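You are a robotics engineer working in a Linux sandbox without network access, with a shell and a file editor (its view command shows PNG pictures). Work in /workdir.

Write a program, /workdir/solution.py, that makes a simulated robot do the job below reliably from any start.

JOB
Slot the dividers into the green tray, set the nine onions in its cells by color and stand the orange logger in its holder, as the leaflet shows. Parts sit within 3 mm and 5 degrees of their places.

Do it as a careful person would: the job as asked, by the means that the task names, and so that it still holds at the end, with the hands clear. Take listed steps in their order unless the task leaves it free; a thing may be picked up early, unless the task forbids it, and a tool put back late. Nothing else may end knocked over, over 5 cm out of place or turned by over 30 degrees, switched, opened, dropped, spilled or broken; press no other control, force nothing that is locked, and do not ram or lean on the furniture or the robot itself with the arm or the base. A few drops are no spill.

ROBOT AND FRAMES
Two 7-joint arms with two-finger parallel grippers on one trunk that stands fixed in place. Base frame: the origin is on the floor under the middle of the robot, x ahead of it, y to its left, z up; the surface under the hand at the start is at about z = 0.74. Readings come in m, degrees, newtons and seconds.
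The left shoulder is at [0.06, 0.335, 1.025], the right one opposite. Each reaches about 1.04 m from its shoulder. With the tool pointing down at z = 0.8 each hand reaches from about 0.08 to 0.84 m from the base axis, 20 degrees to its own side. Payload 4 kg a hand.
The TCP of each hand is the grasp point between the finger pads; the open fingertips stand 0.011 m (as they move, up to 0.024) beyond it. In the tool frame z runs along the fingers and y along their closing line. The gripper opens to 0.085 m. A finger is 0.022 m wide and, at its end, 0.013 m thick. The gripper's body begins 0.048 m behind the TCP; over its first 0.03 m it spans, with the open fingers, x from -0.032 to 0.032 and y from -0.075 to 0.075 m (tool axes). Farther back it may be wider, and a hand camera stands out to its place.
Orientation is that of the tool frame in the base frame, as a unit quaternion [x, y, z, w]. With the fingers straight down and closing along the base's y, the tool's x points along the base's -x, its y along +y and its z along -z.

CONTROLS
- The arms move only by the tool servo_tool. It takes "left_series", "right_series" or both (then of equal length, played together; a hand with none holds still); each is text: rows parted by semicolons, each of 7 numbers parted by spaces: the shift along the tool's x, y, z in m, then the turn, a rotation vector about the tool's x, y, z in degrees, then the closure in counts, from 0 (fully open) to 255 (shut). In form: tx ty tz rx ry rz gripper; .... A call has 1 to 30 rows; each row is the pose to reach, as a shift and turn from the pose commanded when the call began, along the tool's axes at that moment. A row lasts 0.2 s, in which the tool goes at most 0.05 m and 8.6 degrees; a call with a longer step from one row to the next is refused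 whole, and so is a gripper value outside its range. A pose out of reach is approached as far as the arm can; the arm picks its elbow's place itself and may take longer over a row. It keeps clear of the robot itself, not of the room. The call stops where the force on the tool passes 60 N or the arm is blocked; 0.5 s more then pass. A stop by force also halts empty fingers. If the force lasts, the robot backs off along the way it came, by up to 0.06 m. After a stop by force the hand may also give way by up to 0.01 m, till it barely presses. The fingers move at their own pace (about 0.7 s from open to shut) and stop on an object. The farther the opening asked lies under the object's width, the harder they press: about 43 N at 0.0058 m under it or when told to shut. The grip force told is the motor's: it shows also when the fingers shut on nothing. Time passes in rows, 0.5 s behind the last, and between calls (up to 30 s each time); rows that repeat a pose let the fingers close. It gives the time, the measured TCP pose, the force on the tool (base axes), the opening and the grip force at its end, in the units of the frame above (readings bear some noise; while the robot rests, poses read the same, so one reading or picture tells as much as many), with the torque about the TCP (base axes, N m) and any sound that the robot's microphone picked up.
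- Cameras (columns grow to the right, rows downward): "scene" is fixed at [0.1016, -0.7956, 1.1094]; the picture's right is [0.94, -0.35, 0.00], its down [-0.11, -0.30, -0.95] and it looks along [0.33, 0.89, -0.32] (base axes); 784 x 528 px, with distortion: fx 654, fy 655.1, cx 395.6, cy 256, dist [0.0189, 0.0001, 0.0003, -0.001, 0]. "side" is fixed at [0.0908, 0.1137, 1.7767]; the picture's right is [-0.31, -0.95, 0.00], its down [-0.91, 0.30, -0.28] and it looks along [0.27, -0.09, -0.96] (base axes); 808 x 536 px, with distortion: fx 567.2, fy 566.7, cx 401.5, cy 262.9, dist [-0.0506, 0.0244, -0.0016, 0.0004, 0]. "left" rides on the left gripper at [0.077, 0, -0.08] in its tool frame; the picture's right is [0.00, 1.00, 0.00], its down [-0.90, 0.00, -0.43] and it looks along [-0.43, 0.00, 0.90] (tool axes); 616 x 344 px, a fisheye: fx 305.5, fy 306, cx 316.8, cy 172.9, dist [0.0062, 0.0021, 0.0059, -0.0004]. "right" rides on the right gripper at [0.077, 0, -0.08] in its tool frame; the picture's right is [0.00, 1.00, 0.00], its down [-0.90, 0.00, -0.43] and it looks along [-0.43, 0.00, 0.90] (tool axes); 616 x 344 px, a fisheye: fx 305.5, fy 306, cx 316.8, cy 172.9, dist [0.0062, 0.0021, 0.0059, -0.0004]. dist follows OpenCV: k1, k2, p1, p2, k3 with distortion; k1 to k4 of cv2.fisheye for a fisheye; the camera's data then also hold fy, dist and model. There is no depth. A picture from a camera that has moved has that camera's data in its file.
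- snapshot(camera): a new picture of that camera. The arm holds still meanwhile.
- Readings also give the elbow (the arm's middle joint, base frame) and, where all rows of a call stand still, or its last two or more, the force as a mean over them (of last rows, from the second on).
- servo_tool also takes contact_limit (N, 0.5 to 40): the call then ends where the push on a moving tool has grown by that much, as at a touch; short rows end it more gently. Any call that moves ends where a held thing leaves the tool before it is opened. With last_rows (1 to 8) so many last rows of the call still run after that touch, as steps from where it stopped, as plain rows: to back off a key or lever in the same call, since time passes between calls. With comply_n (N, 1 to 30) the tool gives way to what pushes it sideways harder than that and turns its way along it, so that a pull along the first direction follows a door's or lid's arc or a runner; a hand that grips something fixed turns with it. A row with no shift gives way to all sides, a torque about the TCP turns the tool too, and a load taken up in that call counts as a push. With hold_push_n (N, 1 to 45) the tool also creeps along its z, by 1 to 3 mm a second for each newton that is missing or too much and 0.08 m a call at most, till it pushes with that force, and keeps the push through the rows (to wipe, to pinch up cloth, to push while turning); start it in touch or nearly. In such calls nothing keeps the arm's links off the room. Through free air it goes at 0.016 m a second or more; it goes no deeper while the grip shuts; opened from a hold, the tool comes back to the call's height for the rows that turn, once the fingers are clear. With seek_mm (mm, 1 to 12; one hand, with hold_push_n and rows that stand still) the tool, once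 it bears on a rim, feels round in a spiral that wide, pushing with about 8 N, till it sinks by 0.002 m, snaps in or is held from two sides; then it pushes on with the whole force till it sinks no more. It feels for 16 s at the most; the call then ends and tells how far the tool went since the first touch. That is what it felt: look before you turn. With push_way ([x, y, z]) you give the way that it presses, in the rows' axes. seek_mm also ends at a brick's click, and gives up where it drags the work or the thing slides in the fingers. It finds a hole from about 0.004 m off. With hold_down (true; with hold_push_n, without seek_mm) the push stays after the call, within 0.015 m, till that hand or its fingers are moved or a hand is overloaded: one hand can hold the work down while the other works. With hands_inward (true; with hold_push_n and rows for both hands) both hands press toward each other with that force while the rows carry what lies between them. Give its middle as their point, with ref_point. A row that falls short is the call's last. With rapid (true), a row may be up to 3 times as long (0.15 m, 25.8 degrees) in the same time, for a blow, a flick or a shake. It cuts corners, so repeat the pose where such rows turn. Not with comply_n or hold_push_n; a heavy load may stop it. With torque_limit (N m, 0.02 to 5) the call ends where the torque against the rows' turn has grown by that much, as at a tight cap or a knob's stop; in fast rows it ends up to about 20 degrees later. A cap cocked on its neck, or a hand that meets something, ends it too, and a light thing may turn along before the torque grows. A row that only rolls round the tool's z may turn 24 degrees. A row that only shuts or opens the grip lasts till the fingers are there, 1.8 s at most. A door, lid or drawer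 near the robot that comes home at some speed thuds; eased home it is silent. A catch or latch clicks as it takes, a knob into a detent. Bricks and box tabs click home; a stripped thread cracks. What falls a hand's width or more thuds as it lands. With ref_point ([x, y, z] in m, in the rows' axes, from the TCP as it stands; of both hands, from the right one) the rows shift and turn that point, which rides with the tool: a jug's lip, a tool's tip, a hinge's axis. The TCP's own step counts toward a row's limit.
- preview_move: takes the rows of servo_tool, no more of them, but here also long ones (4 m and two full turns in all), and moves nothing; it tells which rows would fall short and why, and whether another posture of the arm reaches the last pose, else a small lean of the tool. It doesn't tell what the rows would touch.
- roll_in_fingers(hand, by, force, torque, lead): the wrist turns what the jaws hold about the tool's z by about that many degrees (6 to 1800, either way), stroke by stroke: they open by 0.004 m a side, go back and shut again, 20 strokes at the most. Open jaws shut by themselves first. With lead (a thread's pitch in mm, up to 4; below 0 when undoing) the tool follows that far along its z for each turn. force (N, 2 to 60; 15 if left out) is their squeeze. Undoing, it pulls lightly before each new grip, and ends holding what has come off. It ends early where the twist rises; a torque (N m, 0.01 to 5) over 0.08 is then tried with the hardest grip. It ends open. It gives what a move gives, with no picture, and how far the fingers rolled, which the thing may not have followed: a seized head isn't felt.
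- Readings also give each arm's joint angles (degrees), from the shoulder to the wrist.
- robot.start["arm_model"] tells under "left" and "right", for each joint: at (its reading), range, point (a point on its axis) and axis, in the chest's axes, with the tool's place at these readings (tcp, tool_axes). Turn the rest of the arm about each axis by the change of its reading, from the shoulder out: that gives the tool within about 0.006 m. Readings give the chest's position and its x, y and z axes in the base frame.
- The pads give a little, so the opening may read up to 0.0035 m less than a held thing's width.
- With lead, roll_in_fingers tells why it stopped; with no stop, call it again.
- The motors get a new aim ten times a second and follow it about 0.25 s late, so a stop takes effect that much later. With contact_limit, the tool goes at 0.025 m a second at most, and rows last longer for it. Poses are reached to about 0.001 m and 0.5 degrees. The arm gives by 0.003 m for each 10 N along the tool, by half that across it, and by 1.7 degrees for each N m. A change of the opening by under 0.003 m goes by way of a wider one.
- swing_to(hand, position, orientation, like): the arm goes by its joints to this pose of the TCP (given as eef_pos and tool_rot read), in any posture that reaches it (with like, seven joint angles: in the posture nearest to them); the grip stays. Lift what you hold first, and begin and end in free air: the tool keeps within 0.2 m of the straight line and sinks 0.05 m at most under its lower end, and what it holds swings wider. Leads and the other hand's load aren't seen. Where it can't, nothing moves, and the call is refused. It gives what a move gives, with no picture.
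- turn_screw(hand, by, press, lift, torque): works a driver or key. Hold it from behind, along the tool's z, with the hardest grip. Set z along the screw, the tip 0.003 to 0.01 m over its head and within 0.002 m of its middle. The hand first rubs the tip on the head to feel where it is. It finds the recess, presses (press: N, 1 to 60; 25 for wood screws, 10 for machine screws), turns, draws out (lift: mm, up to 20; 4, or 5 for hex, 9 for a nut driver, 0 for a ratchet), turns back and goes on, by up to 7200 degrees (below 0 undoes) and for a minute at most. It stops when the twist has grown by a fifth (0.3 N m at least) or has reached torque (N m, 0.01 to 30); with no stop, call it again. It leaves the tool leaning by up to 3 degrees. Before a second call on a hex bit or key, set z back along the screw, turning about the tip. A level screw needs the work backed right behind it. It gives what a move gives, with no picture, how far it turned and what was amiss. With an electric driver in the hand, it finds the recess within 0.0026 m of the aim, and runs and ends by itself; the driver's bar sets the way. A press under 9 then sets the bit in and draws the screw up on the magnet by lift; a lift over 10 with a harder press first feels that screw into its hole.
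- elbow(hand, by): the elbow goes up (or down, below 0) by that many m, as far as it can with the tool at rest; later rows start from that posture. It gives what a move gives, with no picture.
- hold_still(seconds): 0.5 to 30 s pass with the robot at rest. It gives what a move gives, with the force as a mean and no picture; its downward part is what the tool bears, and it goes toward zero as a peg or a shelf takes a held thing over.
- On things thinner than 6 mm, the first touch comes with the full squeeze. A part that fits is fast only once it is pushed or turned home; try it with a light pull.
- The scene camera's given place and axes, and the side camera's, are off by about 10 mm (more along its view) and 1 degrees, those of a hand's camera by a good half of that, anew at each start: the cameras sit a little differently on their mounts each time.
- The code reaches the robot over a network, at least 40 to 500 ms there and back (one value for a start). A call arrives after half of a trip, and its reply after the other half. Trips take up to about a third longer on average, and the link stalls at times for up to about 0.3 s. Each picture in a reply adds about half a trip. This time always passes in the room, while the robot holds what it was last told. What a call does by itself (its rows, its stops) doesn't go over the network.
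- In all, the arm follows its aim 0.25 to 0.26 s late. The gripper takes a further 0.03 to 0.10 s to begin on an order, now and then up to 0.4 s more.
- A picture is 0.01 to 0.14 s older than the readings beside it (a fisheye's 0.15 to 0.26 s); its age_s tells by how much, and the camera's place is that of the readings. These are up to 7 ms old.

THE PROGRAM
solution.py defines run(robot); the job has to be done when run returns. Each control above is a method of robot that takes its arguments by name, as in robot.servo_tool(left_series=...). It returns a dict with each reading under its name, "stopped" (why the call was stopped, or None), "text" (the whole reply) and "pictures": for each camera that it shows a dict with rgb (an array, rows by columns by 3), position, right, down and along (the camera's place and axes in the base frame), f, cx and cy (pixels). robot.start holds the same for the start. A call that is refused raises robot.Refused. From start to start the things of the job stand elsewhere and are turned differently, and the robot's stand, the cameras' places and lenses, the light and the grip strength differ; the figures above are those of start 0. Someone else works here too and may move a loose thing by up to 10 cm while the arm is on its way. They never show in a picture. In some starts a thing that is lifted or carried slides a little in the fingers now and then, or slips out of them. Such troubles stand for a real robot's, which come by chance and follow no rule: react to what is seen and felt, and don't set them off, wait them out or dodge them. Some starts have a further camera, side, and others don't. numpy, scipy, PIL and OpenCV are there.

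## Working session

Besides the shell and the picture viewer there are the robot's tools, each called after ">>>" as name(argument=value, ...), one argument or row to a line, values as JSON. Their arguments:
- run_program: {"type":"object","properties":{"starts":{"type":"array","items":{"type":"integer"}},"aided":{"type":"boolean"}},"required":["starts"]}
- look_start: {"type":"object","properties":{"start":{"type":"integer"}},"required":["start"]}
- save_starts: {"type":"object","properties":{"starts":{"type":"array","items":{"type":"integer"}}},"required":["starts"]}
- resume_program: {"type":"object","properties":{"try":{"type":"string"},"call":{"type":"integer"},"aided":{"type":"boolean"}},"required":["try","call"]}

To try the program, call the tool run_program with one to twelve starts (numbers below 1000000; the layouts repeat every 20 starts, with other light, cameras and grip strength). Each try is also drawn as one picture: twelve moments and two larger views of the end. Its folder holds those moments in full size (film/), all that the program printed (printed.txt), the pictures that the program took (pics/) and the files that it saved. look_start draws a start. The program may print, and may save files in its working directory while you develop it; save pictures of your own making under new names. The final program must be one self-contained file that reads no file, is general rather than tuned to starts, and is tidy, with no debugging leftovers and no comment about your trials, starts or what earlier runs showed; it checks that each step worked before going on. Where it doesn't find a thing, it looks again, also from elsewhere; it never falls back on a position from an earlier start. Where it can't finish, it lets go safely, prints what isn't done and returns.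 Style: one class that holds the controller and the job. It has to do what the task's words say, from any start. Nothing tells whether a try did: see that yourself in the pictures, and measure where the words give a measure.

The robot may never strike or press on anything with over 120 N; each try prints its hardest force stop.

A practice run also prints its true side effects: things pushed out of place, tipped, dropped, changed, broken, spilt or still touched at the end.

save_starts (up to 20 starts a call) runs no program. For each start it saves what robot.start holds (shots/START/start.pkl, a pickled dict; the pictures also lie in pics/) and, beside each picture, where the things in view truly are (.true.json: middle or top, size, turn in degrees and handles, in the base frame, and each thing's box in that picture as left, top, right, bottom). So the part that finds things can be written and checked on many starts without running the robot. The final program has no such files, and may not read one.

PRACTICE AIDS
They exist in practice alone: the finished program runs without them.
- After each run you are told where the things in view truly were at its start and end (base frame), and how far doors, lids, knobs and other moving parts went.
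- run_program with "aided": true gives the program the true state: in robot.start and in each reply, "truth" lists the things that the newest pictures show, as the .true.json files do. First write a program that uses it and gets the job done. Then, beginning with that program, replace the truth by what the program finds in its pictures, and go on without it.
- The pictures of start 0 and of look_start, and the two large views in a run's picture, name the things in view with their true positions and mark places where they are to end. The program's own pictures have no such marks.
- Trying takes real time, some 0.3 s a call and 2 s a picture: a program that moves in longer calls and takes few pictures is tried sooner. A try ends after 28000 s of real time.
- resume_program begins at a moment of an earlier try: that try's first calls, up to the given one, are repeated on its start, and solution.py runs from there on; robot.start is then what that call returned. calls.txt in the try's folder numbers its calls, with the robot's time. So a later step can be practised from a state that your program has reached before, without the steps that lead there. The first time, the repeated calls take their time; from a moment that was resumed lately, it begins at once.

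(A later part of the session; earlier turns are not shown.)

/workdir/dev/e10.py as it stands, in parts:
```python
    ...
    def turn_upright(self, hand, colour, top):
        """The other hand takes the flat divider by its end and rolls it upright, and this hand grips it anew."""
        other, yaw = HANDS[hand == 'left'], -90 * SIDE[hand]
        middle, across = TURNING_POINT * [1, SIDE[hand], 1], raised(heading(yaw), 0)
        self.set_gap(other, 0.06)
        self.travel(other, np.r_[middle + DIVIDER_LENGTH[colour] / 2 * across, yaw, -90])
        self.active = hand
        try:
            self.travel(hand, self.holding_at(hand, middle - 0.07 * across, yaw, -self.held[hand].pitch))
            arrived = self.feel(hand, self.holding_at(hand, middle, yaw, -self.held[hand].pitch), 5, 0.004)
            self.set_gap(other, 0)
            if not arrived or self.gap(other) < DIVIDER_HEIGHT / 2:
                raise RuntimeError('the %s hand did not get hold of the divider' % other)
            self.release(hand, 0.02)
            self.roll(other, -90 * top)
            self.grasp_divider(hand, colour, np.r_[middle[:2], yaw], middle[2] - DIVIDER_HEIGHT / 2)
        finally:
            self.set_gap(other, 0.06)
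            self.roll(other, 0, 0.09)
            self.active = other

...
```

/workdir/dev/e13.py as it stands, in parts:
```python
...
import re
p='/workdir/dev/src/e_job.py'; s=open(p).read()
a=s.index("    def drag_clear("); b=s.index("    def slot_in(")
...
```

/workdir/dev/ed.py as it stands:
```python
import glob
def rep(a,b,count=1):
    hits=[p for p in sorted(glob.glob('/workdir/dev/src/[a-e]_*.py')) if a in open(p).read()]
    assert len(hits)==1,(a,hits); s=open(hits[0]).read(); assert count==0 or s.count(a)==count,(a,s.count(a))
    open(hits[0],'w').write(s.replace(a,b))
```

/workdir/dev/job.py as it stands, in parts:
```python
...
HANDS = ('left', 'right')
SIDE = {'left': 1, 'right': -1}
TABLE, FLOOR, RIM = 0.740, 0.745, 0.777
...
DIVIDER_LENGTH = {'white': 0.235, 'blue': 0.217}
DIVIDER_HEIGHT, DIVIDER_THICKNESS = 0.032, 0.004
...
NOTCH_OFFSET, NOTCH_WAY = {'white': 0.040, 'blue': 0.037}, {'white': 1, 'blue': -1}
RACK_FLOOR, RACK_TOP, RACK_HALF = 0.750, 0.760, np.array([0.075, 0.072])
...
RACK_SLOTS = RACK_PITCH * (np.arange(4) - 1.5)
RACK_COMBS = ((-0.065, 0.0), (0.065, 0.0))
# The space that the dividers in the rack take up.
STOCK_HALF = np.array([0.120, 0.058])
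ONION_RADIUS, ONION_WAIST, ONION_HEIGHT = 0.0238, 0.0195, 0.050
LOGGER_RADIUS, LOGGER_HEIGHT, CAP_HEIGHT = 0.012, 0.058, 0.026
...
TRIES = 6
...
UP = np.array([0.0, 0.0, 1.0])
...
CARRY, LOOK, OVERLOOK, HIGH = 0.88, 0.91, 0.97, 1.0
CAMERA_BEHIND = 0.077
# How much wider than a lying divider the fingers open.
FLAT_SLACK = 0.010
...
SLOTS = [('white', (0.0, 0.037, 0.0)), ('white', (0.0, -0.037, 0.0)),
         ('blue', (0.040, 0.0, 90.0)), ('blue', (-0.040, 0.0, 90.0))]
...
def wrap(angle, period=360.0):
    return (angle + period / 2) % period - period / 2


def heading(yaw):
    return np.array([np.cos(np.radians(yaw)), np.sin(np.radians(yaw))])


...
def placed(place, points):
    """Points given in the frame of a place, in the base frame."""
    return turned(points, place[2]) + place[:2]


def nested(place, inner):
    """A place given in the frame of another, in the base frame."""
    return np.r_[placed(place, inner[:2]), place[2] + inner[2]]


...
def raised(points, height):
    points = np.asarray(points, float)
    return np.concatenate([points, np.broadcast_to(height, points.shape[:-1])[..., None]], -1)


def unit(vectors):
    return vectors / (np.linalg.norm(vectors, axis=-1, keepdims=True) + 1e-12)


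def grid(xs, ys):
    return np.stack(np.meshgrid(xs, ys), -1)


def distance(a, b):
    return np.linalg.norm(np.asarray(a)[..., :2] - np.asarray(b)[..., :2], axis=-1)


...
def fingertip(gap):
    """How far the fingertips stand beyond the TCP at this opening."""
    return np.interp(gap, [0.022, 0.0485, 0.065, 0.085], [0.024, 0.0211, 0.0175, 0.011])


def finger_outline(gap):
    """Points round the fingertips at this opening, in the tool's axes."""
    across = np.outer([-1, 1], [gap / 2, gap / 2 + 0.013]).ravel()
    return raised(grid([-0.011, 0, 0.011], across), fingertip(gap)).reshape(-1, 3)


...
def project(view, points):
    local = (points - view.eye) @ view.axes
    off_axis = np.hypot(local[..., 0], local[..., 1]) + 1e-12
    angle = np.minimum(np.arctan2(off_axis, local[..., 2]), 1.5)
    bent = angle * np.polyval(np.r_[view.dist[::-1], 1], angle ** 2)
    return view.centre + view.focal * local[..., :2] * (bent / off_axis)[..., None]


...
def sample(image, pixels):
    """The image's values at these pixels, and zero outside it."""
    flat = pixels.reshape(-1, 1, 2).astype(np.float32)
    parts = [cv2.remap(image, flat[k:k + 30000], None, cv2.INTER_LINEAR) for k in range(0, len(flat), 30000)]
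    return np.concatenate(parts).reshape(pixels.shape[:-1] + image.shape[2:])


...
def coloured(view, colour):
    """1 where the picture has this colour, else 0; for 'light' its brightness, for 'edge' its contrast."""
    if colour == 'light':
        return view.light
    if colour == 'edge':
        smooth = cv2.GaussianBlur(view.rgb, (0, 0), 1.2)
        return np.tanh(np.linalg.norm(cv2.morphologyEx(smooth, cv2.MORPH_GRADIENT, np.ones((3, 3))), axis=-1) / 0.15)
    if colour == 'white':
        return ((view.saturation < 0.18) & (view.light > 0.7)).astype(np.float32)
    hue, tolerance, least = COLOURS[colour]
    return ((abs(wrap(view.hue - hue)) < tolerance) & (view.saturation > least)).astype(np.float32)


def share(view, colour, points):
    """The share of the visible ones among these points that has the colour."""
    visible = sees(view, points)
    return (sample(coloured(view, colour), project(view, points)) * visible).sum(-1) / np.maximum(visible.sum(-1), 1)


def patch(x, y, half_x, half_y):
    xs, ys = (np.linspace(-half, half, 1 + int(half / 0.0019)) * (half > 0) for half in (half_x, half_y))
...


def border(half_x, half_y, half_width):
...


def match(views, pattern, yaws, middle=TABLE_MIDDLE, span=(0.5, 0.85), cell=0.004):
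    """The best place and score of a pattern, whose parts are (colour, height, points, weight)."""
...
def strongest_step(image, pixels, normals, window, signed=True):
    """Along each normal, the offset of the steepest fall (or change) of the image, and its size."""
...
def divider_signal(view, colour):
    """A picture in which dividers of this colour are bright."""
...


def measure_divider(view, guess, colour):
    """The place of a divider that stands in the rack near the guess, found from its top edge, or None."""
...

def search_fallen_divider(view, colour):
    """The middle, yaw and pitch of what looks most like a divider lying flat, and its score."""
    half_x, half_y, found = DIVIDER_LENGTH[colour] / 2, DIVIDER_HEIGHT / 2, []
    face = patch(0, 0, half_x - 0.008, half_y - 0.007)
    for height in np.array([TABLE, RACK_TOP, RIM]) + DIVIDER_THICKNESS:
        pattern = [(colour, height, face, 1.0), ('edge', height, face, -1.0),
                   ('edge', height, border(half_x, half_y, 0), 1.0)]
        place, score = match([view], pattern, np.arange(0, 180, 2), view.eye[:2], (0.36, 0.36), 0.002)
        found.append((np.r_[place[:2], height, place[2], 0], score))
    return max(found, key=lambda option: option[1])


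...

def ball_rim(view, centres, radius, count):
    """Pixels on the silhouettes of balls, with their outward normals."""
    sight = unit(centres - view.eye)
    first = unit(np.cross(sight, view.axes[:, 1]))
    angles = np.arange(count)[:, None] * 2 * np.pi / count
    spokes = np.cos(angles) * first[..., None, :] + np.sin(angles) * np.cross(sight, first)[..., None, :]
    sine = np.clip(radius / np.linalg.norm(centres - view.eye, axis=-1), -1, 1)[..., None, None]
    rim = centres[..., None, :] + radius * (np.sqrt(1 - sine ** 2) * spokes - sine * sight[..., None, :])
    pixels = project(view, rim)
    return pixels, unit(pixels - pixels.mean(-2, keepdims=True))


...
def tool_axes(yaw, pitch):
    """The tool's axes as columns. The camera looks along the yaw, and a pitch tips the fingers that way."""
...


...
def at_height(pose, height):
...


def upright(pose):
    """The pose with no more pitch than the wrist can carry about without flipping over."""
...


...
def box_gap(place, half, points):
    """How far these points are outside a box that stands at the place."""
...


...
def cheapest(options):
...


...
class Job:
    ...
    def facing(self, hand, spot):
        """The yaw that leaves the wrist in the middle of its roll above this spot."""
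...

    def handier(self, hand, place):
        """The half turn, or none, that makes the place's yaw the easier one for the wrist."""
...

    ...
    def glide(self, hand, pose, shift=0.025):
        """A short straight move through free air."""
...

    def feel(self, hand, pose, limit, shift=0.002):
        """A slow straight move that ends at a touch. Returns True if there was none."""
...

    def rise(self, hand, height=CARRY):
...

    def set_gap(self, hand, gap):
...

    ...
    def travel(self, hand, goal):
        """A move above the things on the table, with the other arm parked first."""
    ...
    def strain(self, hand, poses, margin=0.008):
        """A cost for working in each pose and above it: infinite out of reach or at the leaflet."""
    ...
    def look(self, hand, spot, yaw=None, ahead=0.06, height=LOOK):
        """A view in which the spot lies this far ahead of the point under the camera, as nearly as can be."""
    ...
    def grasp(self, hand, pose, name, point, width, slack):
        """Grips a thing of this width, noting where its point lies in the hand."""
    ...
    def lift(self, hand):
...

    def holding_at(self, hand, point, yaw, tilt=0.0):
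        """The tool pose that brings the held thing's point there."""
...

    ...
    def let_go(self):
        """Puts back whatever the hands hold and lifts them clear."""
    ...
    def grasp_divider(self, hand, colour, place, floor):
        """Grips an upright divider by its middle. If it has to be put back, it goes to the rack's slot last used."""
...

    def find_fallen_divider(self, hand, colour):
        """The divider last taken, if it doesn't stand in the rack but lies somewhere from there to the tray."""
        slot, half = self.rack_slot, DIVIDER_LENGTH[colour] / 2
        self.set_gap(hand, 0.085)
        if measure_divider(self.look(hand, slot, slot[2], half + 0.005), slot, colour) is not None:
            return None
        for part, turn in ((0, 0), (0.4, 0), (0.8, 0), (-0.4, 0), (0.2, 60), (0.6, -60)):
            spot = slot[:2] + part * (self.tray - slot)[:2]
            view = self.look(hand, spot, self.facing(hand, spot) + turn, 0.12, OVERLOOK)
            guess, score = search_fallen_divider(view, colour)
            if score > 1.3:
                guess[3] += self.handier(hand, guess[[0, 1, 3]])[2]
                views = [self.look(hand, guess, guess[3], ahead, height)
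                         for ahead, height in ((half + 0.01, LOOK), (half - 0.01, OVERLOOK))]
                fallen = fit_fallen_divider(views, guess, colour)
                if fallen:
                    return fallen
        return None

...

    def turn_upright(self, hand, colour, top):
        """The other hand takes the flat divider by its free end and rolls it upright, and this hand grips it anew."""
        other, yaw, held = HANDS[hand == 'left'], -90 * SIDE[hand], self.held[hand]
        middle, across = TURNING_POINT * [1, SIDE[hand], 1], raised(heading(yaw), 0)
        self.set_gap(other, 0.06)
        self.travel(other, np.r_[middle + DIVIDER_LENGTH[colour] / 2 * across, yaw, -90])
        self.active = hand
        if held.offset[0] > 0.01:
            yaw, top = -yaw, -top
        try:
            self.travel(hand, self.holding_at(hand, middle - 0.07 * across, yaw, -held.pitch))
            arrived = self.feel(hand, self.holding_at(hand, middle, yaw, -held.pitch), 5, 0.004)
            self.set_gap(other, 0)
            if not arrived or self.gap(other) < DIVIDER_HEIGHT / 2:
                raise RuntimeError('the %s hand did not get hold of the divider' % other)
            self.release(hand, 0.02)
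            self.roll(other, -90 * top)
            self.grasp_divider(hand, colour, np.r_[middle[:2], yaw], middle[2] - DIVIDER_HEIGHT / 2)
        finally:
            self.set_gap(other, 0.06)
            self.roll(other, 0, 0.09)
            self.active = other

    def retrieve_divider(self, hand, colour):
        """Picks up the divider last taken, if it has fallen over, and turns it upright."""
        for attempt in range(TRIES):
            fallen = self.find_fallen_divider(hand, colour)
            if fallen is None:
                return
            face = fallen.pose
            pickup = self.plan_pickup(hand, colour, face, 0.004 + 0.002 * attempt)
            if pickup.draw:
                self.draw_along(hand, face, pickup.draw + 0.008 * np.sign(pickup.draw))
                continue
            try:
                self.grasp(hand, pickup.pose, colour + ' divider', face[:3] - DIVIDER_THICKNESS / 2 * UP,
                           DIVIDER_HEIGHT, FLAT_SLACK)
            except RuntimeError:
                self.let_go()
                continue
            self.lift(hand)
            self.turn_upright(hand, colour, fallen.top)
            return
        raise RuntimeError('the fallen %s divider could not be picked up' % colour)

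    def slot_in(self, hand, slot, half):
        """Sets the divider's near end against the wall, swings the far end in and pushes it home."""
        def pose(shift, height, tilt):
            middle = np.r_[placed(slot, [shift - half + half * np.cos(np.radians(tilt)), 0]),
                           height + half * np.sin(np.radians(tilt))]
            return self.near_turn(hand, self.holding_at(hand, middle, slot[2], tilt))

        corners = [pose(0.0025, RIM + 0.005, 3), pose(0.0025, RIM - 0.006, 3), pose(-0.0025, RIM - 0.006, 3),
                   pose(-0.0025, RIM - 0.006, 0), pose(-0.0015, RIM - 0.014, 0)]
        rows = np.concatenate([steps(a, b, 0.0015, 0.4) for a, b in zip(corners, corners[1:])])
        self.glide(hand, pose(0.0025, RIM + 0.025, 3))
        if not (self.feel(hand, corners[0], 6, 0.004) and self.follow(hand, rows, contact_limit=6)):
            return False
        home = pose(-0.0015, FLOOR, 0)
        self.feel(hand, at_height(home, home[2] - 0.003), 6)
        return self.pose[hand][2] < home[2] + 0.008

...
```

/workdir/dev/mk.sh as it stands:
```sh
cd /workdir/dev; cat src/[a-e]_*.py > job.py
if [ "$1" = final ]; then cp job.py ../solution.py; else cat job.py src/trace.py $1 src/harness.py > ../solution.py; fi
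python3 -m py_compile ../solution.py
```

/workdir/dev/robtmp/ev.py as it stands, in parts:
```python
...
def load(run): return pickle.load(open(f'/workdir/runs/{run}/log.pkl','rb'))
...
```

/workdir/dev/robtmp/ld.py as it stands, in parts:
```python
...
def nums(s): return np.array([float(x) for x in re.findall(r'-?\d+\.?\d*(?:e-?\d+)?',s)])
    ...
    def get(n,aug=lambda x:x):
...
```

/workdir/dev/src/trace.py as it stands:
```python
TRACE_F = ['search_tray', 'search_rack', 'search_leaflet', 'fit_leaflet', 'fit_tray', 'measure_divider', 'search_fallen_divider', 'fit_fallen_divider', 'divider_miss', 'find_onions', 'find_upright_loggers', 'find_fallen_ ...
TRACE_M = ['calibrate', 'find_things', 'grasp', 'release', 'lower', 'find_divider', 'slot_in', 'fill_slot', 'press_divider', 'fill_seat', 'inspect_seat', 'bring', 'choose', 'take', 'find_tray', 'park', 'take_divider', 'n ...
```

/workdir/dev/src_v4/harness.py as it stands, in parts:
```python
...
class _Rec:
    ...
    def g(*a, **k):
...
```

View /workdir/view/a.png

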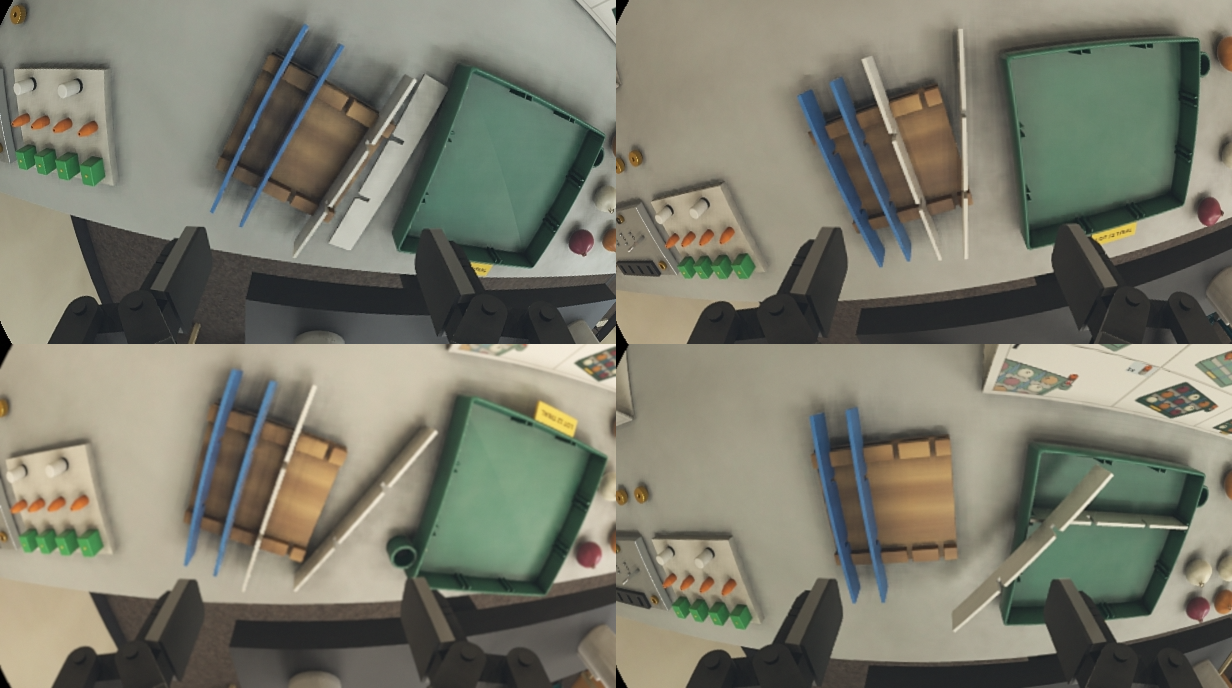

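```bash
cd /workdir/dev; cat > e14.py <<'EOF'
from ed import rep
p='/workdir/dev/src/b_vision.py'; s=open(p).read()
a=s.index("def search_fallen_divider("); b=s.index("def ball_rim(")
s=s[:a]+'''def hide_slots(view, places, top):
    """Masks the top edges of dividers at these places out of the view."""
    edges = [project(view, raised(placed(place, patch(0, 0, 0.12, 0)), top)).astype(np.int32) for place in places]
    cv2.polylines(view.usable, edges, False, 0, 15)


def search_stray_divider(view, colour, flat):
    """The pose of the upper face of what looks like a divider lying flat, or else standing on its edge, or None."""
    half, found = DIVIDER_LENGTH[colour] / 2, []
    for level in (TABLE, RACK_TOP, RIM):
        if flat:
            height, face = level + DIVIDER_THICKNESS, patch(0, 0, half - 0.008, 0.009)
            pattern = [(colour, height, face, 0.5), ('edge', height, face, -0.5),
                       ('edge', height, border(half, DIVIDER_HEIGHT / 2, 0), 0.5)]
        else:
            height = level + DIVIDER_HEIGHT
            pattern = [(colour + ' ridge', height, patch(0, 0, half, 0), 1.0)]
            pattern += [(colour + ' ridge', height, patch(end * (half + 0.01), 0, 0.008, 0), -0.1) for end in (-1, 1)]
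        place, score = match([view], pattern, np.arange(0, 180, 1.5), view.eye[:2], (0.36, 0.36), 0.002)
        found.append((score, np.r_[place[:2], height, place[2], 0]))
    score, pose = max(found, key=lambda option: option[0])
    return pose if score > 0.65 else None


def on_face(pose, half_length, half_width, points):
    """Points on the upper face of a divider, given as parts of its half length and half width."""
    return pose[:3] + points * [half_length, half_width] @ tool_axes(*pose[3:5])[:, :2].T


def fit_stray_divider(views, guess, colour, width):
    """The pose of a divider's upper face, which is this wide, fitted to its outline; or None."""
    def pixels_of(view, values, points):
        return project(view, on_face(values, DIVIDER_LENGTH[colour] / 2, values[5], points))

    def misfits(values):
        return np.concatenate([((pixels_of(view, values, outline) - found) * normals).sum(1)[good]
                               for view, found, normals, good in edges])

    outline = np.concatenate([grid(np.linspace(-0.9, 0.9, 20), [-1, 1]).reshape(-1, 2),
                              grid([-1, 1], np.linspace(-0.5, 0.5, 4)).reshape(-1, 2)])
    values = np.r_[guess, width / 2]
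    for window in (12, 8, 5, 3, 2):
        edges = []
        for view in views:
            pixels = pixels_of(view, values, outline)
            normals = unit(pixels_of(view, values, outline + 0.01 * np.trunc(outline)) - pixels)
            offsets, size = strongest_step(divider_signal(view, colour), pixels, normals, window)
            found = pixels + offsets[:, None] * normals
            edges.append((view, found, normals, (sample(view.usable, found) > 0.99) & (size > 0.01)))
        fit = least_squares(lambda v: np.r_[misfits(v), v[4] / 20, (v[5] - width / 2) / 0.001], values,
                            loss='cauchy', f_scale=0.7, x_scale=[0.001, 0.001, 0.001, 0.5, 0.5, 0.001])
        values = fit.x
    return values[:5] if (abs(fit.fun) < 1.2).sum() > 0.7 * len(outline) * len(views) else None


def top_side(view, face, colour):
    """The side (1 for left) that a flat divider's top edge is on, going by its notches; 0 if they don't show."""
    half = DIVIDER_LENGTH[colour] / 2
    along = (NOTCH_OFFSET[colour] + np.arange(-0.012, 0.0121, 0.001)) / half
    strips = np.array([[raised(end * along[:, None], side * 0.55) for end in (-1, 1)] for side in (-1, 1)])
    shades = sample(view.rgb, project(view, on_face(face, half, DIVIDER_HEIGHT / 2, strips)))
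    notches = np.linalg.norm(shades - np.median(shades, 2, keepdims=True), axis=-1).max(2).min(1)
    return (-1, 1)[notches.argmax()] * NOTCH_WAY[colour] * (notches.max() > 0.05 + 2 * notches.min())


'''+s[b:]
open(p,'w').write(s)
rep('''    """1 where the picture has this colour, else 0; for 'light' its brightness, for 'edge' its contrast."""
''','''    """1 where the picture has this colour, else 0; or how light it is, or how clear an edge or a thin ridge."""
    if colour.endswith(' ridge'):
        ridge = cv2.morphologyEx(divider_signal(view, colour.split()[0]), cv2.MORPH_TOPHAT, np.ones((11, 11)))
        return np.tanh(ridge / 0.15)
''')
p='/workdir/dev/src/e_job.py'; s=open(p).read()
a=s.index("    def find_fallen_divider("); b=s.index("    def turn_upright(")
s=s[:a]+'''    def examine_stray(self, hand, colour, guess, flat):
        """Looks closely at what may be a stray divider. Returns its upper face and its top side if flat, or None."""
        half = DIVIDER_LENGTH[colour] / 2
        guess[3] += self.handier(hand, guess[[0, 1, 3]])[2]
        views = [self.look(hand, guess, guess[3], ahead, height)
                 for ahead, height in ((half + 0.01, LOOK + 0.02), (half - 0.01, OVERLOOK))]
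        face = fit_stray_divider(views, guess, colour, DIVIDER_HEIGHT if flat else DIVIDER_THICKNESS)
        if face is None or share(views[0], colour, on_face(face, half, 0, grid(np.arange(-9, 10) / 10, 0))[0]) < 0.7:
            return None
        top = top_side(views[0], face, colour) if flat else 0
        return SimpleNamespace(face=face, top=top) if top or not flat else None

    def find_stray(self, hand, colour):
        """The divider last taken, if it is not in its slot of the rack but somewhere from there to the tray."""
        slot = self.rack_slot
        self.set_gap(hand, 0.085)
        if measure_divider(self.look(hand, slot, slot[2], DIVIDER_LENGTH[colour] / 2 + 0.005), slot, colour) is not None:
            return None
        for part, turn in ((0.1, 0), (0.5, 0), (0.9, 0), (-0.3, 0), (0.3, 60), (0.7, -60)):
            spot = slot[:2] + part * (self.tray - slot)[:2]
            view = self.look(hand, spot, self.facing(hand, spot) + turn, 0.12, OVERLOOK)
            for flat in (True, False):
                guess = search_stray_divider(view, colour, flat)
                stray = guess is not None and self.examine_stray(hand, colour, guess, flat)
                if stray:
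                    return stray
                hide_slots(view, [nested(self.rack, [0, y, 0]) for y in RACK_SLOTS], RACK_FLOOR + DIVIDER_HEIGHT)
                hide_slots(view, [nested(self.tray, local) for _, local in SLOTS], RIM)
        return None

    def pusher(self, hand, colour, face, way):
        """The pose, and its cost, in which the shut fingers stand behind a flat divider to push it this way."""
        tips = on_face(face, DIVIDER_LENGTH[colour] / 2 + 0.018, 0, np.array([way, 0]))
        tips[2] = max(tips[2] - 0.007, TABLE - 0.002)
        poses = np.array([np.r_[tips - fingertip(0) * tool_axes(face[3], pitch)[:, 2], face[3], pitch]
                          for pitch in (0, 8, 15)])
        cost = self.strain(hand, poses) + 1500 * max(0.012 - self.room(tips + 0.02 * UP), 0)
        return SimpleNamespace(cost=cost.min(), pose=poses[cost.argmin()])

    def plan_pickup(self, hand, colour, face, margin):
        """How far to push a flat divider along itself, and the pose that then leaves the fingers this margin."""
        axes, half, gap = tool_axes(*face[3:]), DIVIDER_LENGTH[colour] / 2, DIVIDER_HEIGHT + FLAT_SLACK
        stock, options = [half + 0.002, RACK_SLOTS[-1] + 0.004], []
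        for push, along in itertools.product(0.005 * np.arange(-24, 25), np.linspace(-1, 1, 5) * (half - 0.01)):
            tips = face[:3] + raised(push * heading(face[3]), 0) + axes @ [along, 0, 0.008]
            tips[2] = max(tips[2], TABLE + 0.011 * abs(axes[2, 0]))
            pose = np.r_[tips - fingertip(gap) * axes[:, 2], face[3:]]
            fingers = pose[:3] + finger_outline(gap) @ axes.T
            room = min(self.room(fingers).min(), box_gap(self.rack, stock, fingers[:, :2]).min())
            cost = self.strain(hand, pose[None])[0] + 1500 * max(margin - room, 0) + 20 * abs(along)
            if push:
                swept = placed(face[[0, 1, 3]], patch(np.sign(push) * half + push / 2, 0, abs(push) / 2, 0.016))
                cost += 2 + 40 * abs(push) + 300 * max(-self.room(raised(swept, face[2])).min(), 0)
                cost += self.pusher(hand, colour, face, np.sign(push)).cost
            options.append(SimpleNamespace(cost=cost, push=push, pose=pose))
        return cheapest(options)

    def push_along(self, hand, colour, face, length):
        """Pushes a flat divider along itself by its end."""
        pose = self.pusher(hand, colour, face, np.sign(length)).pose
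        self.set_gap(hand, 0)
        self.travel(hand, at_height(pose, CARRY))
        self.glide(hand, at_height(pose, pose[2] + 0.045))
        self.feel(hand, pose, 2)
        self.feel(hand, self.pose[hand] + np.r_[(length + 0.01 * np.sign(length)) * heading(face[3]), 0.0005, 0, 0], 5)
        self.rise(hand)

'''+s[b:]
a=s.index("    def retrieve_divider("); b=s.index("    def slot_in(")
s=s[:a]+'''    def retrieve_divider(self, hand, colour):
        """Picks up the divider last taken if it has gone astray, and holds it upright."""
        for attempt in range(TRIES):
            stray = self.find_stray(hand, colour)
            if stray is None:
                return
            face, down = stray.face, tool_axes(*stray.face[3:])[:, 2]
            if stray.top:
                pickup = self.plan_pickup(hand, colour, face, 0.004 + 0.002 * attempt)
                if pickup.push:
                    self.push_along(hand, colour, face, pickup.push)
                    continue
            try:
                if stray.top:
                    middle = face[:3] + DIVIDER_THICKNESS / 2 * down
                    self.grasp(hand, pickup.pose, colour + ' divider', middle, DIVIDER_HEIGHT, FLAT_SLACK)
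                else:
                    foot = face[:3] + DIVIDER_HEIGHT * down
                    self.grasp_divider(hand, colour, np.r_[foot[:2], face[3]], foot[2])
            except RuntimeError:
                self.let_go()
                continue
            self.held[hand].pitch -= face[4]
            self.lift(hand)
            if stray.top:
                self.turn_upright(hand, colour, stray.top)
            return
        raise RuntimeError('the stray %s divider could not be picked up' % colour)

'''+s[b:]
open(p,'w').write(s)
rep("self.holding_at(hand, middle - 0.07 * across, yaw, -held.pitch)","self.holding_at(hand, middle - 0.07 * across, yaw)")
rep("self.holding_at(hand, middle, yaw, -held.pitch)","self.holding_at(hand, middle, yaw)")
rep("other, yaw, held = HANDS[hand == 'left'], -90 * SIDE[hand], self.held[hand]","other, yaw = HANDS[hand == 'left'], -90 * SIDE[hand]")
rep("if held.offset[0] > 0.01:","if self.held[hand].offset[0] > 0.01:")
rep('''# The space that the dividers in the rack take up.
STOCK_HALF = np.array([0.120, 0.058])
''','')
rep("# How much wider than a lying divider the fingers open.","# How much wider than a flat divider the fingers open.")
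EOF
python3 e14.py; sed -i "s/'draw_along'/'push_along', 'examine_stray'/; s/'find_fallen_divider'/'find_stray'/; s/'search_fallen_divider', 'fit_fallen_divider'/'search_stray_divider', 'fit_stray_divider'/" src/trace.py; sh mk.sh x7.py; awk 'length>120' job.py
cat > t52.py <<'EOF'
"""stray search offline"""
from ev import *
import job,time
scores=[]; m0=job.match
def m(*a,**k):
    r=m0(*a,**k); scores.append(r[1]); return r
job.match=m
for a in sys.argv[1:]:
    run,ns,c=a.split(':'); out,get=views(run); L=load(run); txt=open('/workdir/runs/%s/trace.txt'%run).read().splitlines()
    for n in map(int,ns.split(',')):
        i=[k for k,l in enumerate(txt) if '#%d snap'%n in l][0]
        rack=nums([l for l in txt[:i] if '= search_rack' in l and 'None' not in l][-1].split('->')[1]); tray=nums([l for l in txt[:i] if '= fit_tray' in l and '-> None' not in l][-1].split('->')[1])[:3]
        v=get(n); hide_slots(v,[nested(rack,[0,y,0]) for y in RACK_SLOTS],0.782); hide_slots(v,[nested(tray,l) for _,l in SLOTS],RIM)
        del scores[:]; t0=time.time(); g=search_stray_divider(v,c,False); T=[t for t in L[n][2]['truth'] if c+' div' in t['name']]
        print(run[-3:],n,c,np.round(scores,2),'%.0fs'%(time.time()-t0),end=' ')
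        if g is not None:
            t=min(T,key=lambda t:distance(t['centre'],g)); top=np.add(t['centre'],[0,0,.016]); f=fit_stray_divider([get(n)],g,c,0.004)
            print(np.round((g[:3]-top)*1e3),round(wrap(g[3]-t['yaw'],180)),t['tilt'],'fit',None if f is None else (np.round((f[:3]-top)*1e3,1),round(f[4],1)),end='')
        print()
EOF
export OMP_NUM_THREADS=1; python3 t52.py 032_start712:63,69,75,87:white 032_start714:63,69,75,87:white > o1.txt & python3 t52.py 031_start713:89,95,101,113:white 032_start711:63,77:white 032_start711:63:blue 032_start712:63:blue > o2.txt; wait; cat o1.txt o2.txt
```

```text
        if measure_divider(self.look(hand, slot, slot[2], DIVIDER_LENGTH[colour] / 2 + 0.005), slot, colour) is not None:
712 63 white [0.79 0.74 0.69] 7s [  3.  -2. -14.] 2 7 fit (array([ 1.1,  0.1, -3.8]), np.float64(-2.8))
712 69 white [0.81 0.76 0.72] 7s [ 23.  -3. -14.] 0 7 fit (array([ 54.8,  -5.7, -31.3]), np.float64(-1.0))
712 75 white [0.55 0.53 0.5 ] 7s 
712 87 white [0.84 0.79 0.74] 7s [  8.  -4. -14.] 2 7 fit (array([  0.7,  -2.1, -10.6]), np.float64(1.8))
714 63 white [0.87 0.83 0.78] 7s [ 4. -3.  0.] 0 0 fit (array([0.9, 0.5, 0.8]), np.float64(-0.0))
714 69 white [0.86 0.86 0.81] 7s [-2.  3.  0.] 0 0 fit (array([ 4.5, -1.5, 32.6]), np.float64(-0.9))
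714 75 white [0.67 0.65 0.61] 7s [-115. -187.    0.] -61 0 fit None
714 87 white [0.86 0.82 0.78] 7s [ 3. -2.  0.] 0 0 fit (array([-1.1,  2.2,  1.5]), np.float64(-3.0))
713 89 white [0.74 0.72 0.67] 6s [-38.  -2. -37.] 0 0 fit (array([-22. ,   5.2, -14. ]), np.float64(-5.2))
713 95 white [0.75 0.8  0.84] 6s [-2.  1.  0.] 0 0 fit (array([0.4, 0.7, 2.7]), np.float64(-1.4))
713 101 white [0.83 0.8  0.75] 6s [  9.  -4. -37.] 0 0 fit (array([  7.2,   2.5, -66.5]), np.float64(-1.6))
713 113 white [0.76 0.73 0.76] 6s [254.  -9. -37.] 10 0 fit None
711 63 white [0.53 0.56 0.57] 7s 
711 77 white [0.53 0.56 0.57] 6s 
711 63 blue [0.31 0.32 0.31] 7s 
712 63 blue [0.58 0.56 0.51] 6s 
```

```bash
cd /workdir/dev; cat > e15.py <<'EOF'
from ed import rep
rep('''def search_stray_divider(view, colour, flat):
    """The pose of the upper face of what looks like a divider lying flat, or else standing on its edge, or None."""
    half, found = DIVIDER_LENGTH[colour] / 2, []
    for level in (TABLE, RACK_TOP, RIM):
''','''def search_stray_divider(views, colour, flat, middle, yaws, levels):
    """The pose of the upper face of what looks like a divider lying flat, or else standing on its edge, or None."""
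    half, found = DIVIDER_LENGTH[colour] / 2, []
    for level in levels:
''')
rep("patch(end * (half + 0.01), 0, 0.008, 0), -0.1) for end in (-1, 1)]","patch(end * (half + 0.01), 0, 0.008, 0), -0.2) for end in (-1, 1)]")
rep("match([view], pattern, np.arange(0, 180, 1.5), view.eye[:2], (0.36, 0.36), 0.002)","match(views, pattern, yaws, middle, (0.3, 0.3), 0.002)")
rep("return pose if score > 0.65 else None","return pose if score > 0.6 else None")
rep('''        half = DIVIDER_LENGTH[colour] / 2
        guess[3] += self.handier(hand, guess[[0, 1, 3]])[2]
        views = [self.look(hand, guess, guess[3], ahead, height)
                 for ahead, height in ((half + 0.01, LOOK + 0.02), (half - 0.01, OVERLOOK))]
        face = fit_stray_divider(views, guess, colour, DIVIDER_HEIGHT if flat else DIVIDER_THICKNESS)
        if face is None or share(views[0], colour, on_face(face, half, 0, grid(np.arange(-9, 10) / 10, 0))[0]) < 0.7:
            return None
''','''        half, width = DIVIDER_LENGTH[colour] / 2, DIVIDER_HEIGHT if flat else DIVIDER_THICKNESS
        place = guess[[0, 1, 3]] + self.handier(hand, guess[[0, 1, 3]])
        views = [self.look(hand, placed(place, [0, aside]), place[2], half + ahead, height)
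                 for aside, ahead, height in ((0.012, 0.01, LOOK + 0.02), (-0.012, -0.01, OVERLOOK))]
        guess = search_stray_divider(views, colour, flat, place[:2], place[2] + np.arange(-8, 9),
                                     np.linspace(TABLE, RIM, 8))
        face = None if guess is None else fit_stray_divider(views, guess, colour, width)
        if face is None or share(views[0], colour, on_face(face, half, 0, np.linspace([-0.9, 0], [0.9, 0]))) < 0.7:
            return None
''')
rep('''        slot = self.rack_slot
        self.set_gap(hand, 0.085)
        if measure_divider(self.look(hand, slot, slot[2], DIVIDER_LENGTH[colour] / 2 + 0.005), slot, colour) is not None:
''','''        slot, half = self.rack_slot, DIVIDER_LENGTH[colour] / 2
        self.set_gap(hand, 0.085)
        if measure_divider(self.look(hand, slot, slot[2], half + 0.005), slot, colour) is not None:
''')
rep("guess = search_stray_divider(view, colour, flat)","guess = search_stray_divider([view], colour, flat, spot, np.arange(0, 180, 1.5), (TABLE, RACK_TOP, RIM))")
EOF
python3 e15.py; sh mk.sh x7.py; awk 'length>120' job.py
```

```text
(no output)
```

>>> run_program(
  starts=[711,712,714,715],
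  aided=true,
)

```text
start 711: the program ran to its end; ended at 1046 s after 440 calls; force stops 0; side effects: none; picture: runs/033_start711/film.png
truly, at the start (base frame, m): trial tray middle [0.416, 0.137, 0.758], turned -94.0 degrees; white divider middle [0.425, 0.394, 0.766], turned -20.0 degrees; blue divider middle [0.45, 0.462, 0.766], turned -20.0 degrees; white divider middle [0.412, 0.36, 0.766], turned -20.0 degrees; blue divider middle [0.437, 0.428, 0.766], turned -20.0 degrees; humidity logger middle [0.693, 0.285, 0.769], turned 164.0 degrees; small white onion middle [0.444, -0.246, 0.761], turned -77.0 degrees; small brown onion middle [0.554, -0.245, 0.762], turned -69.0 degrees; small red onion middle [0.351, -0.071, 0.761], turned 149.0 degrees; small brown onion middle [0.527, -0.059, 0.762], turned 31.0 degrees; small red onion middle [0.335, -0.293, 0.761], turned -151.0 degrees; small white onion middle [0.531, -0.138, 0.761], turned 159.0 degrees; small red onion middle [0.5, -0.365, 0.761], turned 81.0 degrees; small white onion middle [0.437, -0.079, 0.761], turned 160.0 degrees; small brown onion middle [0.36, -0.181, 0.762], turned 171.0 degrees; leaflet middle [0.752, 0.011, 0.873], turned -103.0 degrees
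truly, at the end (base frame, m): trial tray middle [0.418, 0.132, 0.758], turned -95.0 degrees; white divider middle [0.393, 0.15, 0.761], turned -94.0 degrees; blue divider middle [0.427, 0.107, 0.761], turned -4.0 degrees; white divider middle [0.467, 0.144, 0.761], turned -94.0 degrees; blue divider middle [0.433, 0.187, 0.761], turned -4.0 degrees; humidity logger middle [0.693, 0.285, 0.769], turned 164.0 degrees; small white onion middle [0.444, -0.246, 0.761], turned -77.0 degrees; small brown onion middle [0.554, -0.245, 0.762], turned -69.0 degrees; small red onion middle [0.351, -0.071, 0.761], turned 149.0 degrees; small brown onion middle [0.527, -0.059, 0.762], turned 31.0 degrees; small red onion middle [0.335, -0.293, 0.761], turned -151.0 degrees; small white onion middle [0.531, -0.138, 0.761], turned 159.0 degrees; small red onion middle [0.5, -0.365, 0.761], turned 81.0 degrees; small white onion middle [0.437, -0.079, 0.761], turned 160.0 degrees; small brown onion middle [0.36, -0.181, 0.762], turned 171.0 degrees; driver module middle [0.364, 0.671, 0.764], turned -90.0 degrees
truly, parts that move: brown mailer left inner wall turns from 90 (shut) to 0 (open) degrees: 0 at the start, 0 to 0 on the way, 0 at the end
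drop white 0.19 [(22, -92, 0.742, 2, 90)]
drop white 0.29 [(10, -59, 0.762, -19, 90)]
drop blue 0.10 [(0, 37, 0.762, 1, 90)]
drop blue 0.22 [(3, -38, 0.776, 3, 0)]
failed: the blue divider would not go into its slot
calls 441 secs 1103 fails ["'the blue divider would not go into its slot')"]

start 712: the program ran to its end; ended at 790 s after 363 calls; force stops 0; side effects: none; picture: runs/033_start712/film.png
truly, at the start (base frame, m): trial tray middle [0.45, 0.041, 0.758], turned -88.0 degrees; white divider middle [0.473, 0.293, 0.766], turned 7.0 degrees; blue divider middle [0.464, 0.365, 0.766], turned 7.0 degrees; white divider middle [0.477, 0.257, 0.766], turned 7.0 degrees; blue divider middle [0.469, 0.329, 0.766], turned 7.0 degrees; humidity logger middle [0.651, 0.166, 0.769], turned 119.0 degrees; small white onion middle [0.426, -0.265, 0.761], turned 3.0 degrees; small brown onion middle [0.609, -0.229, 0.762], turned -98.0 degrees; small red onion middle [0.31, -0.156, 0.761], turned -42.0 degrees; small brown onion middle [0.557, -0.147, 0.762], turned -4.0 degrees; small red onion middle [0.495, -0.469, 0.761], turned -75.0 degrees; small white onion middle [0.516, -0.304, 0.761], turned 166.0 degrees; small red onion middle [0.436, -0.353, 0.761], turned -25.0 degrees; small white onion middle [0.404, -0.19, 0.761], turned 151.0 degrees; small brown onion middle [0.348, -0.271, 0.762], turned 65.0 degrees; wooden comb stand middle [0.471, 0.311, 0.75], turned -83.0 degrees
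truly, at the end (base frame, m): trial tray middle [0.451, 0.038, 0.758], turned -88.0 degrees; white divider middle [0.424, 0.052, 0.761], turned -88.0 degrees; blue divider middle [0.463, 0.014, 0.761], turned 2.0 degrees; white divider middle [0.498, 0.056, 0.761], turned -88.0 degrees; blue divider middle [0.459, 0.094, 0.761], turned 2.0 degrees; humidity logger middle [0.651, 0.166, 0.769], turned 119.0 degrees; small white onion middle [0.426, -0.265, 0.761], turned 3.0 degrees; small brown onion middle [0.609, -0.229, 0.762], turned -98.0 degrees; small red onion middle [0.31, -0.156, 0.761], turned -42.0 degrees; small brown onion middle [0.557, -0.147, 0.762], turned -4.0 degrees; small red onion middle [0.495, -0.469, 0.761], turned -75.0 degrees; small white onion middle [0.516, -0.304, 0.761], turned 166.0 degrees; small red onion middle [0.436, -0.353, 0.761], turned -25.0 degrees; small white onion middle [0.404, -0.19, 0.761], turned 151.0 degrees; small brown onion middle [0.348, -0.271, 0.762], turned 65.0 degrees; driver module middle [0.364, 0.571, 0.764], turned -90.0 degrees
truly, parts that move: brown mailer left inner wall turns from 90 (shut) to 0 (open) degrees: 0 at the start, 0 to 0 on the way, 0 at the end
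drop white 0.14 [(11, -80, 0.769, -15, 7)]
drop white 0.06 [(-1, -30, 0.776, -8, 0)]
drop blue 0.00 [(1, 86, 0.742, 1, 90)]
drop blue 0.28 [(-6, -46, 0.776, 2, 0)]
failed: the blue divider would not go into its slot
calls 364 secs 880 fails ["'the blue divider would not go into its slot')"]

start 714: the program ran to its end; ended at 491 s after 186 calls; force stops 0; side effects: none; picture: runs/033_start714/film.png
truly, at the start (base frame, m): trial tray middle [0.41, 0.088, 0.758], turned 79.0 degrees; white divider middle [0.42, 0.369, 0.766], turned -21.0 degrees; blue divider middle [0.446, 0.436, 0.766], turned -21.0 degrees; white divider middle [0.407, 0.336, 0.766], turned -21.0 degrees; blue divider middle [0.433, 0.403, 0.766], turned -21.0 degrees; humidity logger middle [0.627, 0.257, 0.769], turned 131.0 degrees; small white onion middle [0.414, -0.192, 0.761], turned -98.0 degrees; small brown onion middle [0.476, -0.302, 0.762], turned -70.0 degrees; small red onion middle [0.32, -0.117, 0.761], turned 132.0 degrees; small brown onion middle [0.525, -0.123, 0.762], turned 12.0 degrees; small red onion middle [0.358, -0.285, 0.761], turned 60.0 degrees; small white onion middle [0.501, -0.203, 0.761], turned 162.0 degrees; small red onion middle [0.337, -0.399, 0.761], turned -125.0 degrees; small white onion middle [0.438, -0.119, 0.761], turned 137.0 degrees; small brown onion middle [0.341, -0.204, 0.762], turned -80.0 degrees; leaflet middle [0.67, -0.02, 0.873], turned -90.0 degrees
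truly, at the end (base frame, m): trial tray middle [0.41, 0.088, 0.758], turned 79.0 degrees; white divider middle [0.42, 0.369, 0.766], turned -21.0 degrees; blue divider middle [0.445, 0.436, 0.766], turned -21.0 degrees; white divider middle [0.382, 0.275, 0.742], turned -22.0 degrees; blue divider middle [0.432, 0.402, 0.766], turned -21.0 degrees; humidity logger middle [0.627, 0.257, 0.769], turned 131.0 degrees; small white onion middle [0.414, -0.192, 0.761], turned -98.0 degrees; small brown onion middle [0.476, -0.302, 0.762], turned -70.0 degrees; small red onion middle [0.32, -0.117, 0.761], turned 132.0 degrees; small brown onion middle [0.525, -0.123, 0.762], turned 12.0 degrees; small red onion middle [0.358, -0.285, 0.761], turned 60.0 degrees; small white onion middle [0.501, -0.203, 0.761], turned 162.0 degrees; small red onion middle [0.337, -0.399, 0.761], turned -125.0 degrees; small white onion middle [0.438, -0.119, 0.761], turned 137.0 degrees; small brown onion middle [0.341, -0.204, 0.762], turned -80.0 degrees; driver module middle [0.364, 0.621, 0.764], turned -90.0 degrees
truly, parts that move: brown mailer left inner wall turns from 90 (shut) to 0 (open) degrees: 0 at the start, 0 to 0 on the way, 0 at the end
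drop white 0.22 [(7, -124, 0.742, -1, 90)]
failed: the right hand did not get hold of the divider
failed: the right hand did not get hold of the divider
failed: the right hand did not get hold of the divider
calls 187 secs 516 fails ["'the right hand did not get hold of the divider'"]

start 715: the program ran to its end; ended at 441 s after 233 calls; force stops 0; side effects: none; picture: runs/033_start715/film.png
truly, at the start (base frame, m): trial tray middle [0.442, 0.135, 0.758], turned 171.0 degrees; white divider middle [0.454, 0.39, 0.766], turned -3.0 degrees; blue divider middle [0.458, 0.461, 0.766], turned -3.0 degrees; white divider middle [0.452, 0.354, 0.766], turned -3.0 degrees; blue divider middle [0.456, 0.426, 0.766], turned -3.0 degrees; humidity logger middle [0.677, 0.467, 0.769], turned -82.0 degrees; small white onion middle [0.451, -0.164, 0.761], turned -7.0 degrees; small brown onion middle [0.524, -0.277, 0.762], turned -104.0 degrees; small red onion middle [0.356, -0.081, 0.761], turned 11.0 degrees; small brown onion middle [0.61, -0.06, 0.762], turned 7.0 degrees; small red onion middle [0.485, -0.373, 0.761], turned -10.0 degrees; small white onion middle [0.541, -0.145, 0.761], turned 25.0 degrees; small red onion middle [0.437, -0.295, 0.761], turned -42.0 degrees; small white onion middle [0.461, -0.048, 0.761], turned 86.0 degrees; small brown onion middle [0.295, -0.202, 0.762], turned -139.0 degrees; leaflet middle [0.784, 0.18, 0.873], turned -92.0 degrees
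truly, at the end (base frame, m): trial tray middle [0.442, 0.135, 0.758], turned 171.0 degrees; white divider middle [0.455, 0.391, 0.766], turned -4.0 degrees; blue divider middle [0.459, 0.463, 0.766], turned -4.0 degrees; white divider middle [0.459, 0.355, 0.766], turned -4.0 degrees; blue divider middle [0.457, 0.427, 0.766], turned -4.0 degrees; humidity logger middle [0.677, 0.467, 0.769], turned -82.0 degrees; small white onion middle [0.451, -0.164, 0.761], turned -7.0 degrees; small brown onion middle [0.524, -0.277, 0.762], turned -104.0 degrees; small red onion middle [0.356, -0.081, 0.761], turned 11.0 degrees; small brown onion middle [0.61, -0.06, 0.762], turned 7.0 degrees; small red onion middle [0.485, -0.373, 0.761], turned -10.0 degrees; small white onion middle [0.541, -0.145, 0.761], turned 25.0 degrees; small red onion middle [0.437, -0.295, 0.761], turned -42.0 degrees; small white onion middle [0.461, -0.048, 0.761], turned 86.0 degrees; small brown onion middle [0.295, -0.202, 0.762], turned -139.0 degrees; driver module middle [0.364, 0.671, 0.764], turned -90.0 degrees
truly, parts that move: brown mailer left inner wall turns from 90 (shut) to 0 (open) degrees: 0 at the start, 0 to 0 on the way, 0 at the end
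drop white 0.01 [(3, -57, 0.772, -2, 5)]
failed: no white divider was found in the rack
failed: a white divider is not home in its slot
failed: no white divider was found in the rack
calls 234 secs 507 fails ["'a white divider is not home in its slot')", "'no white divider was found in the rack')"]
```

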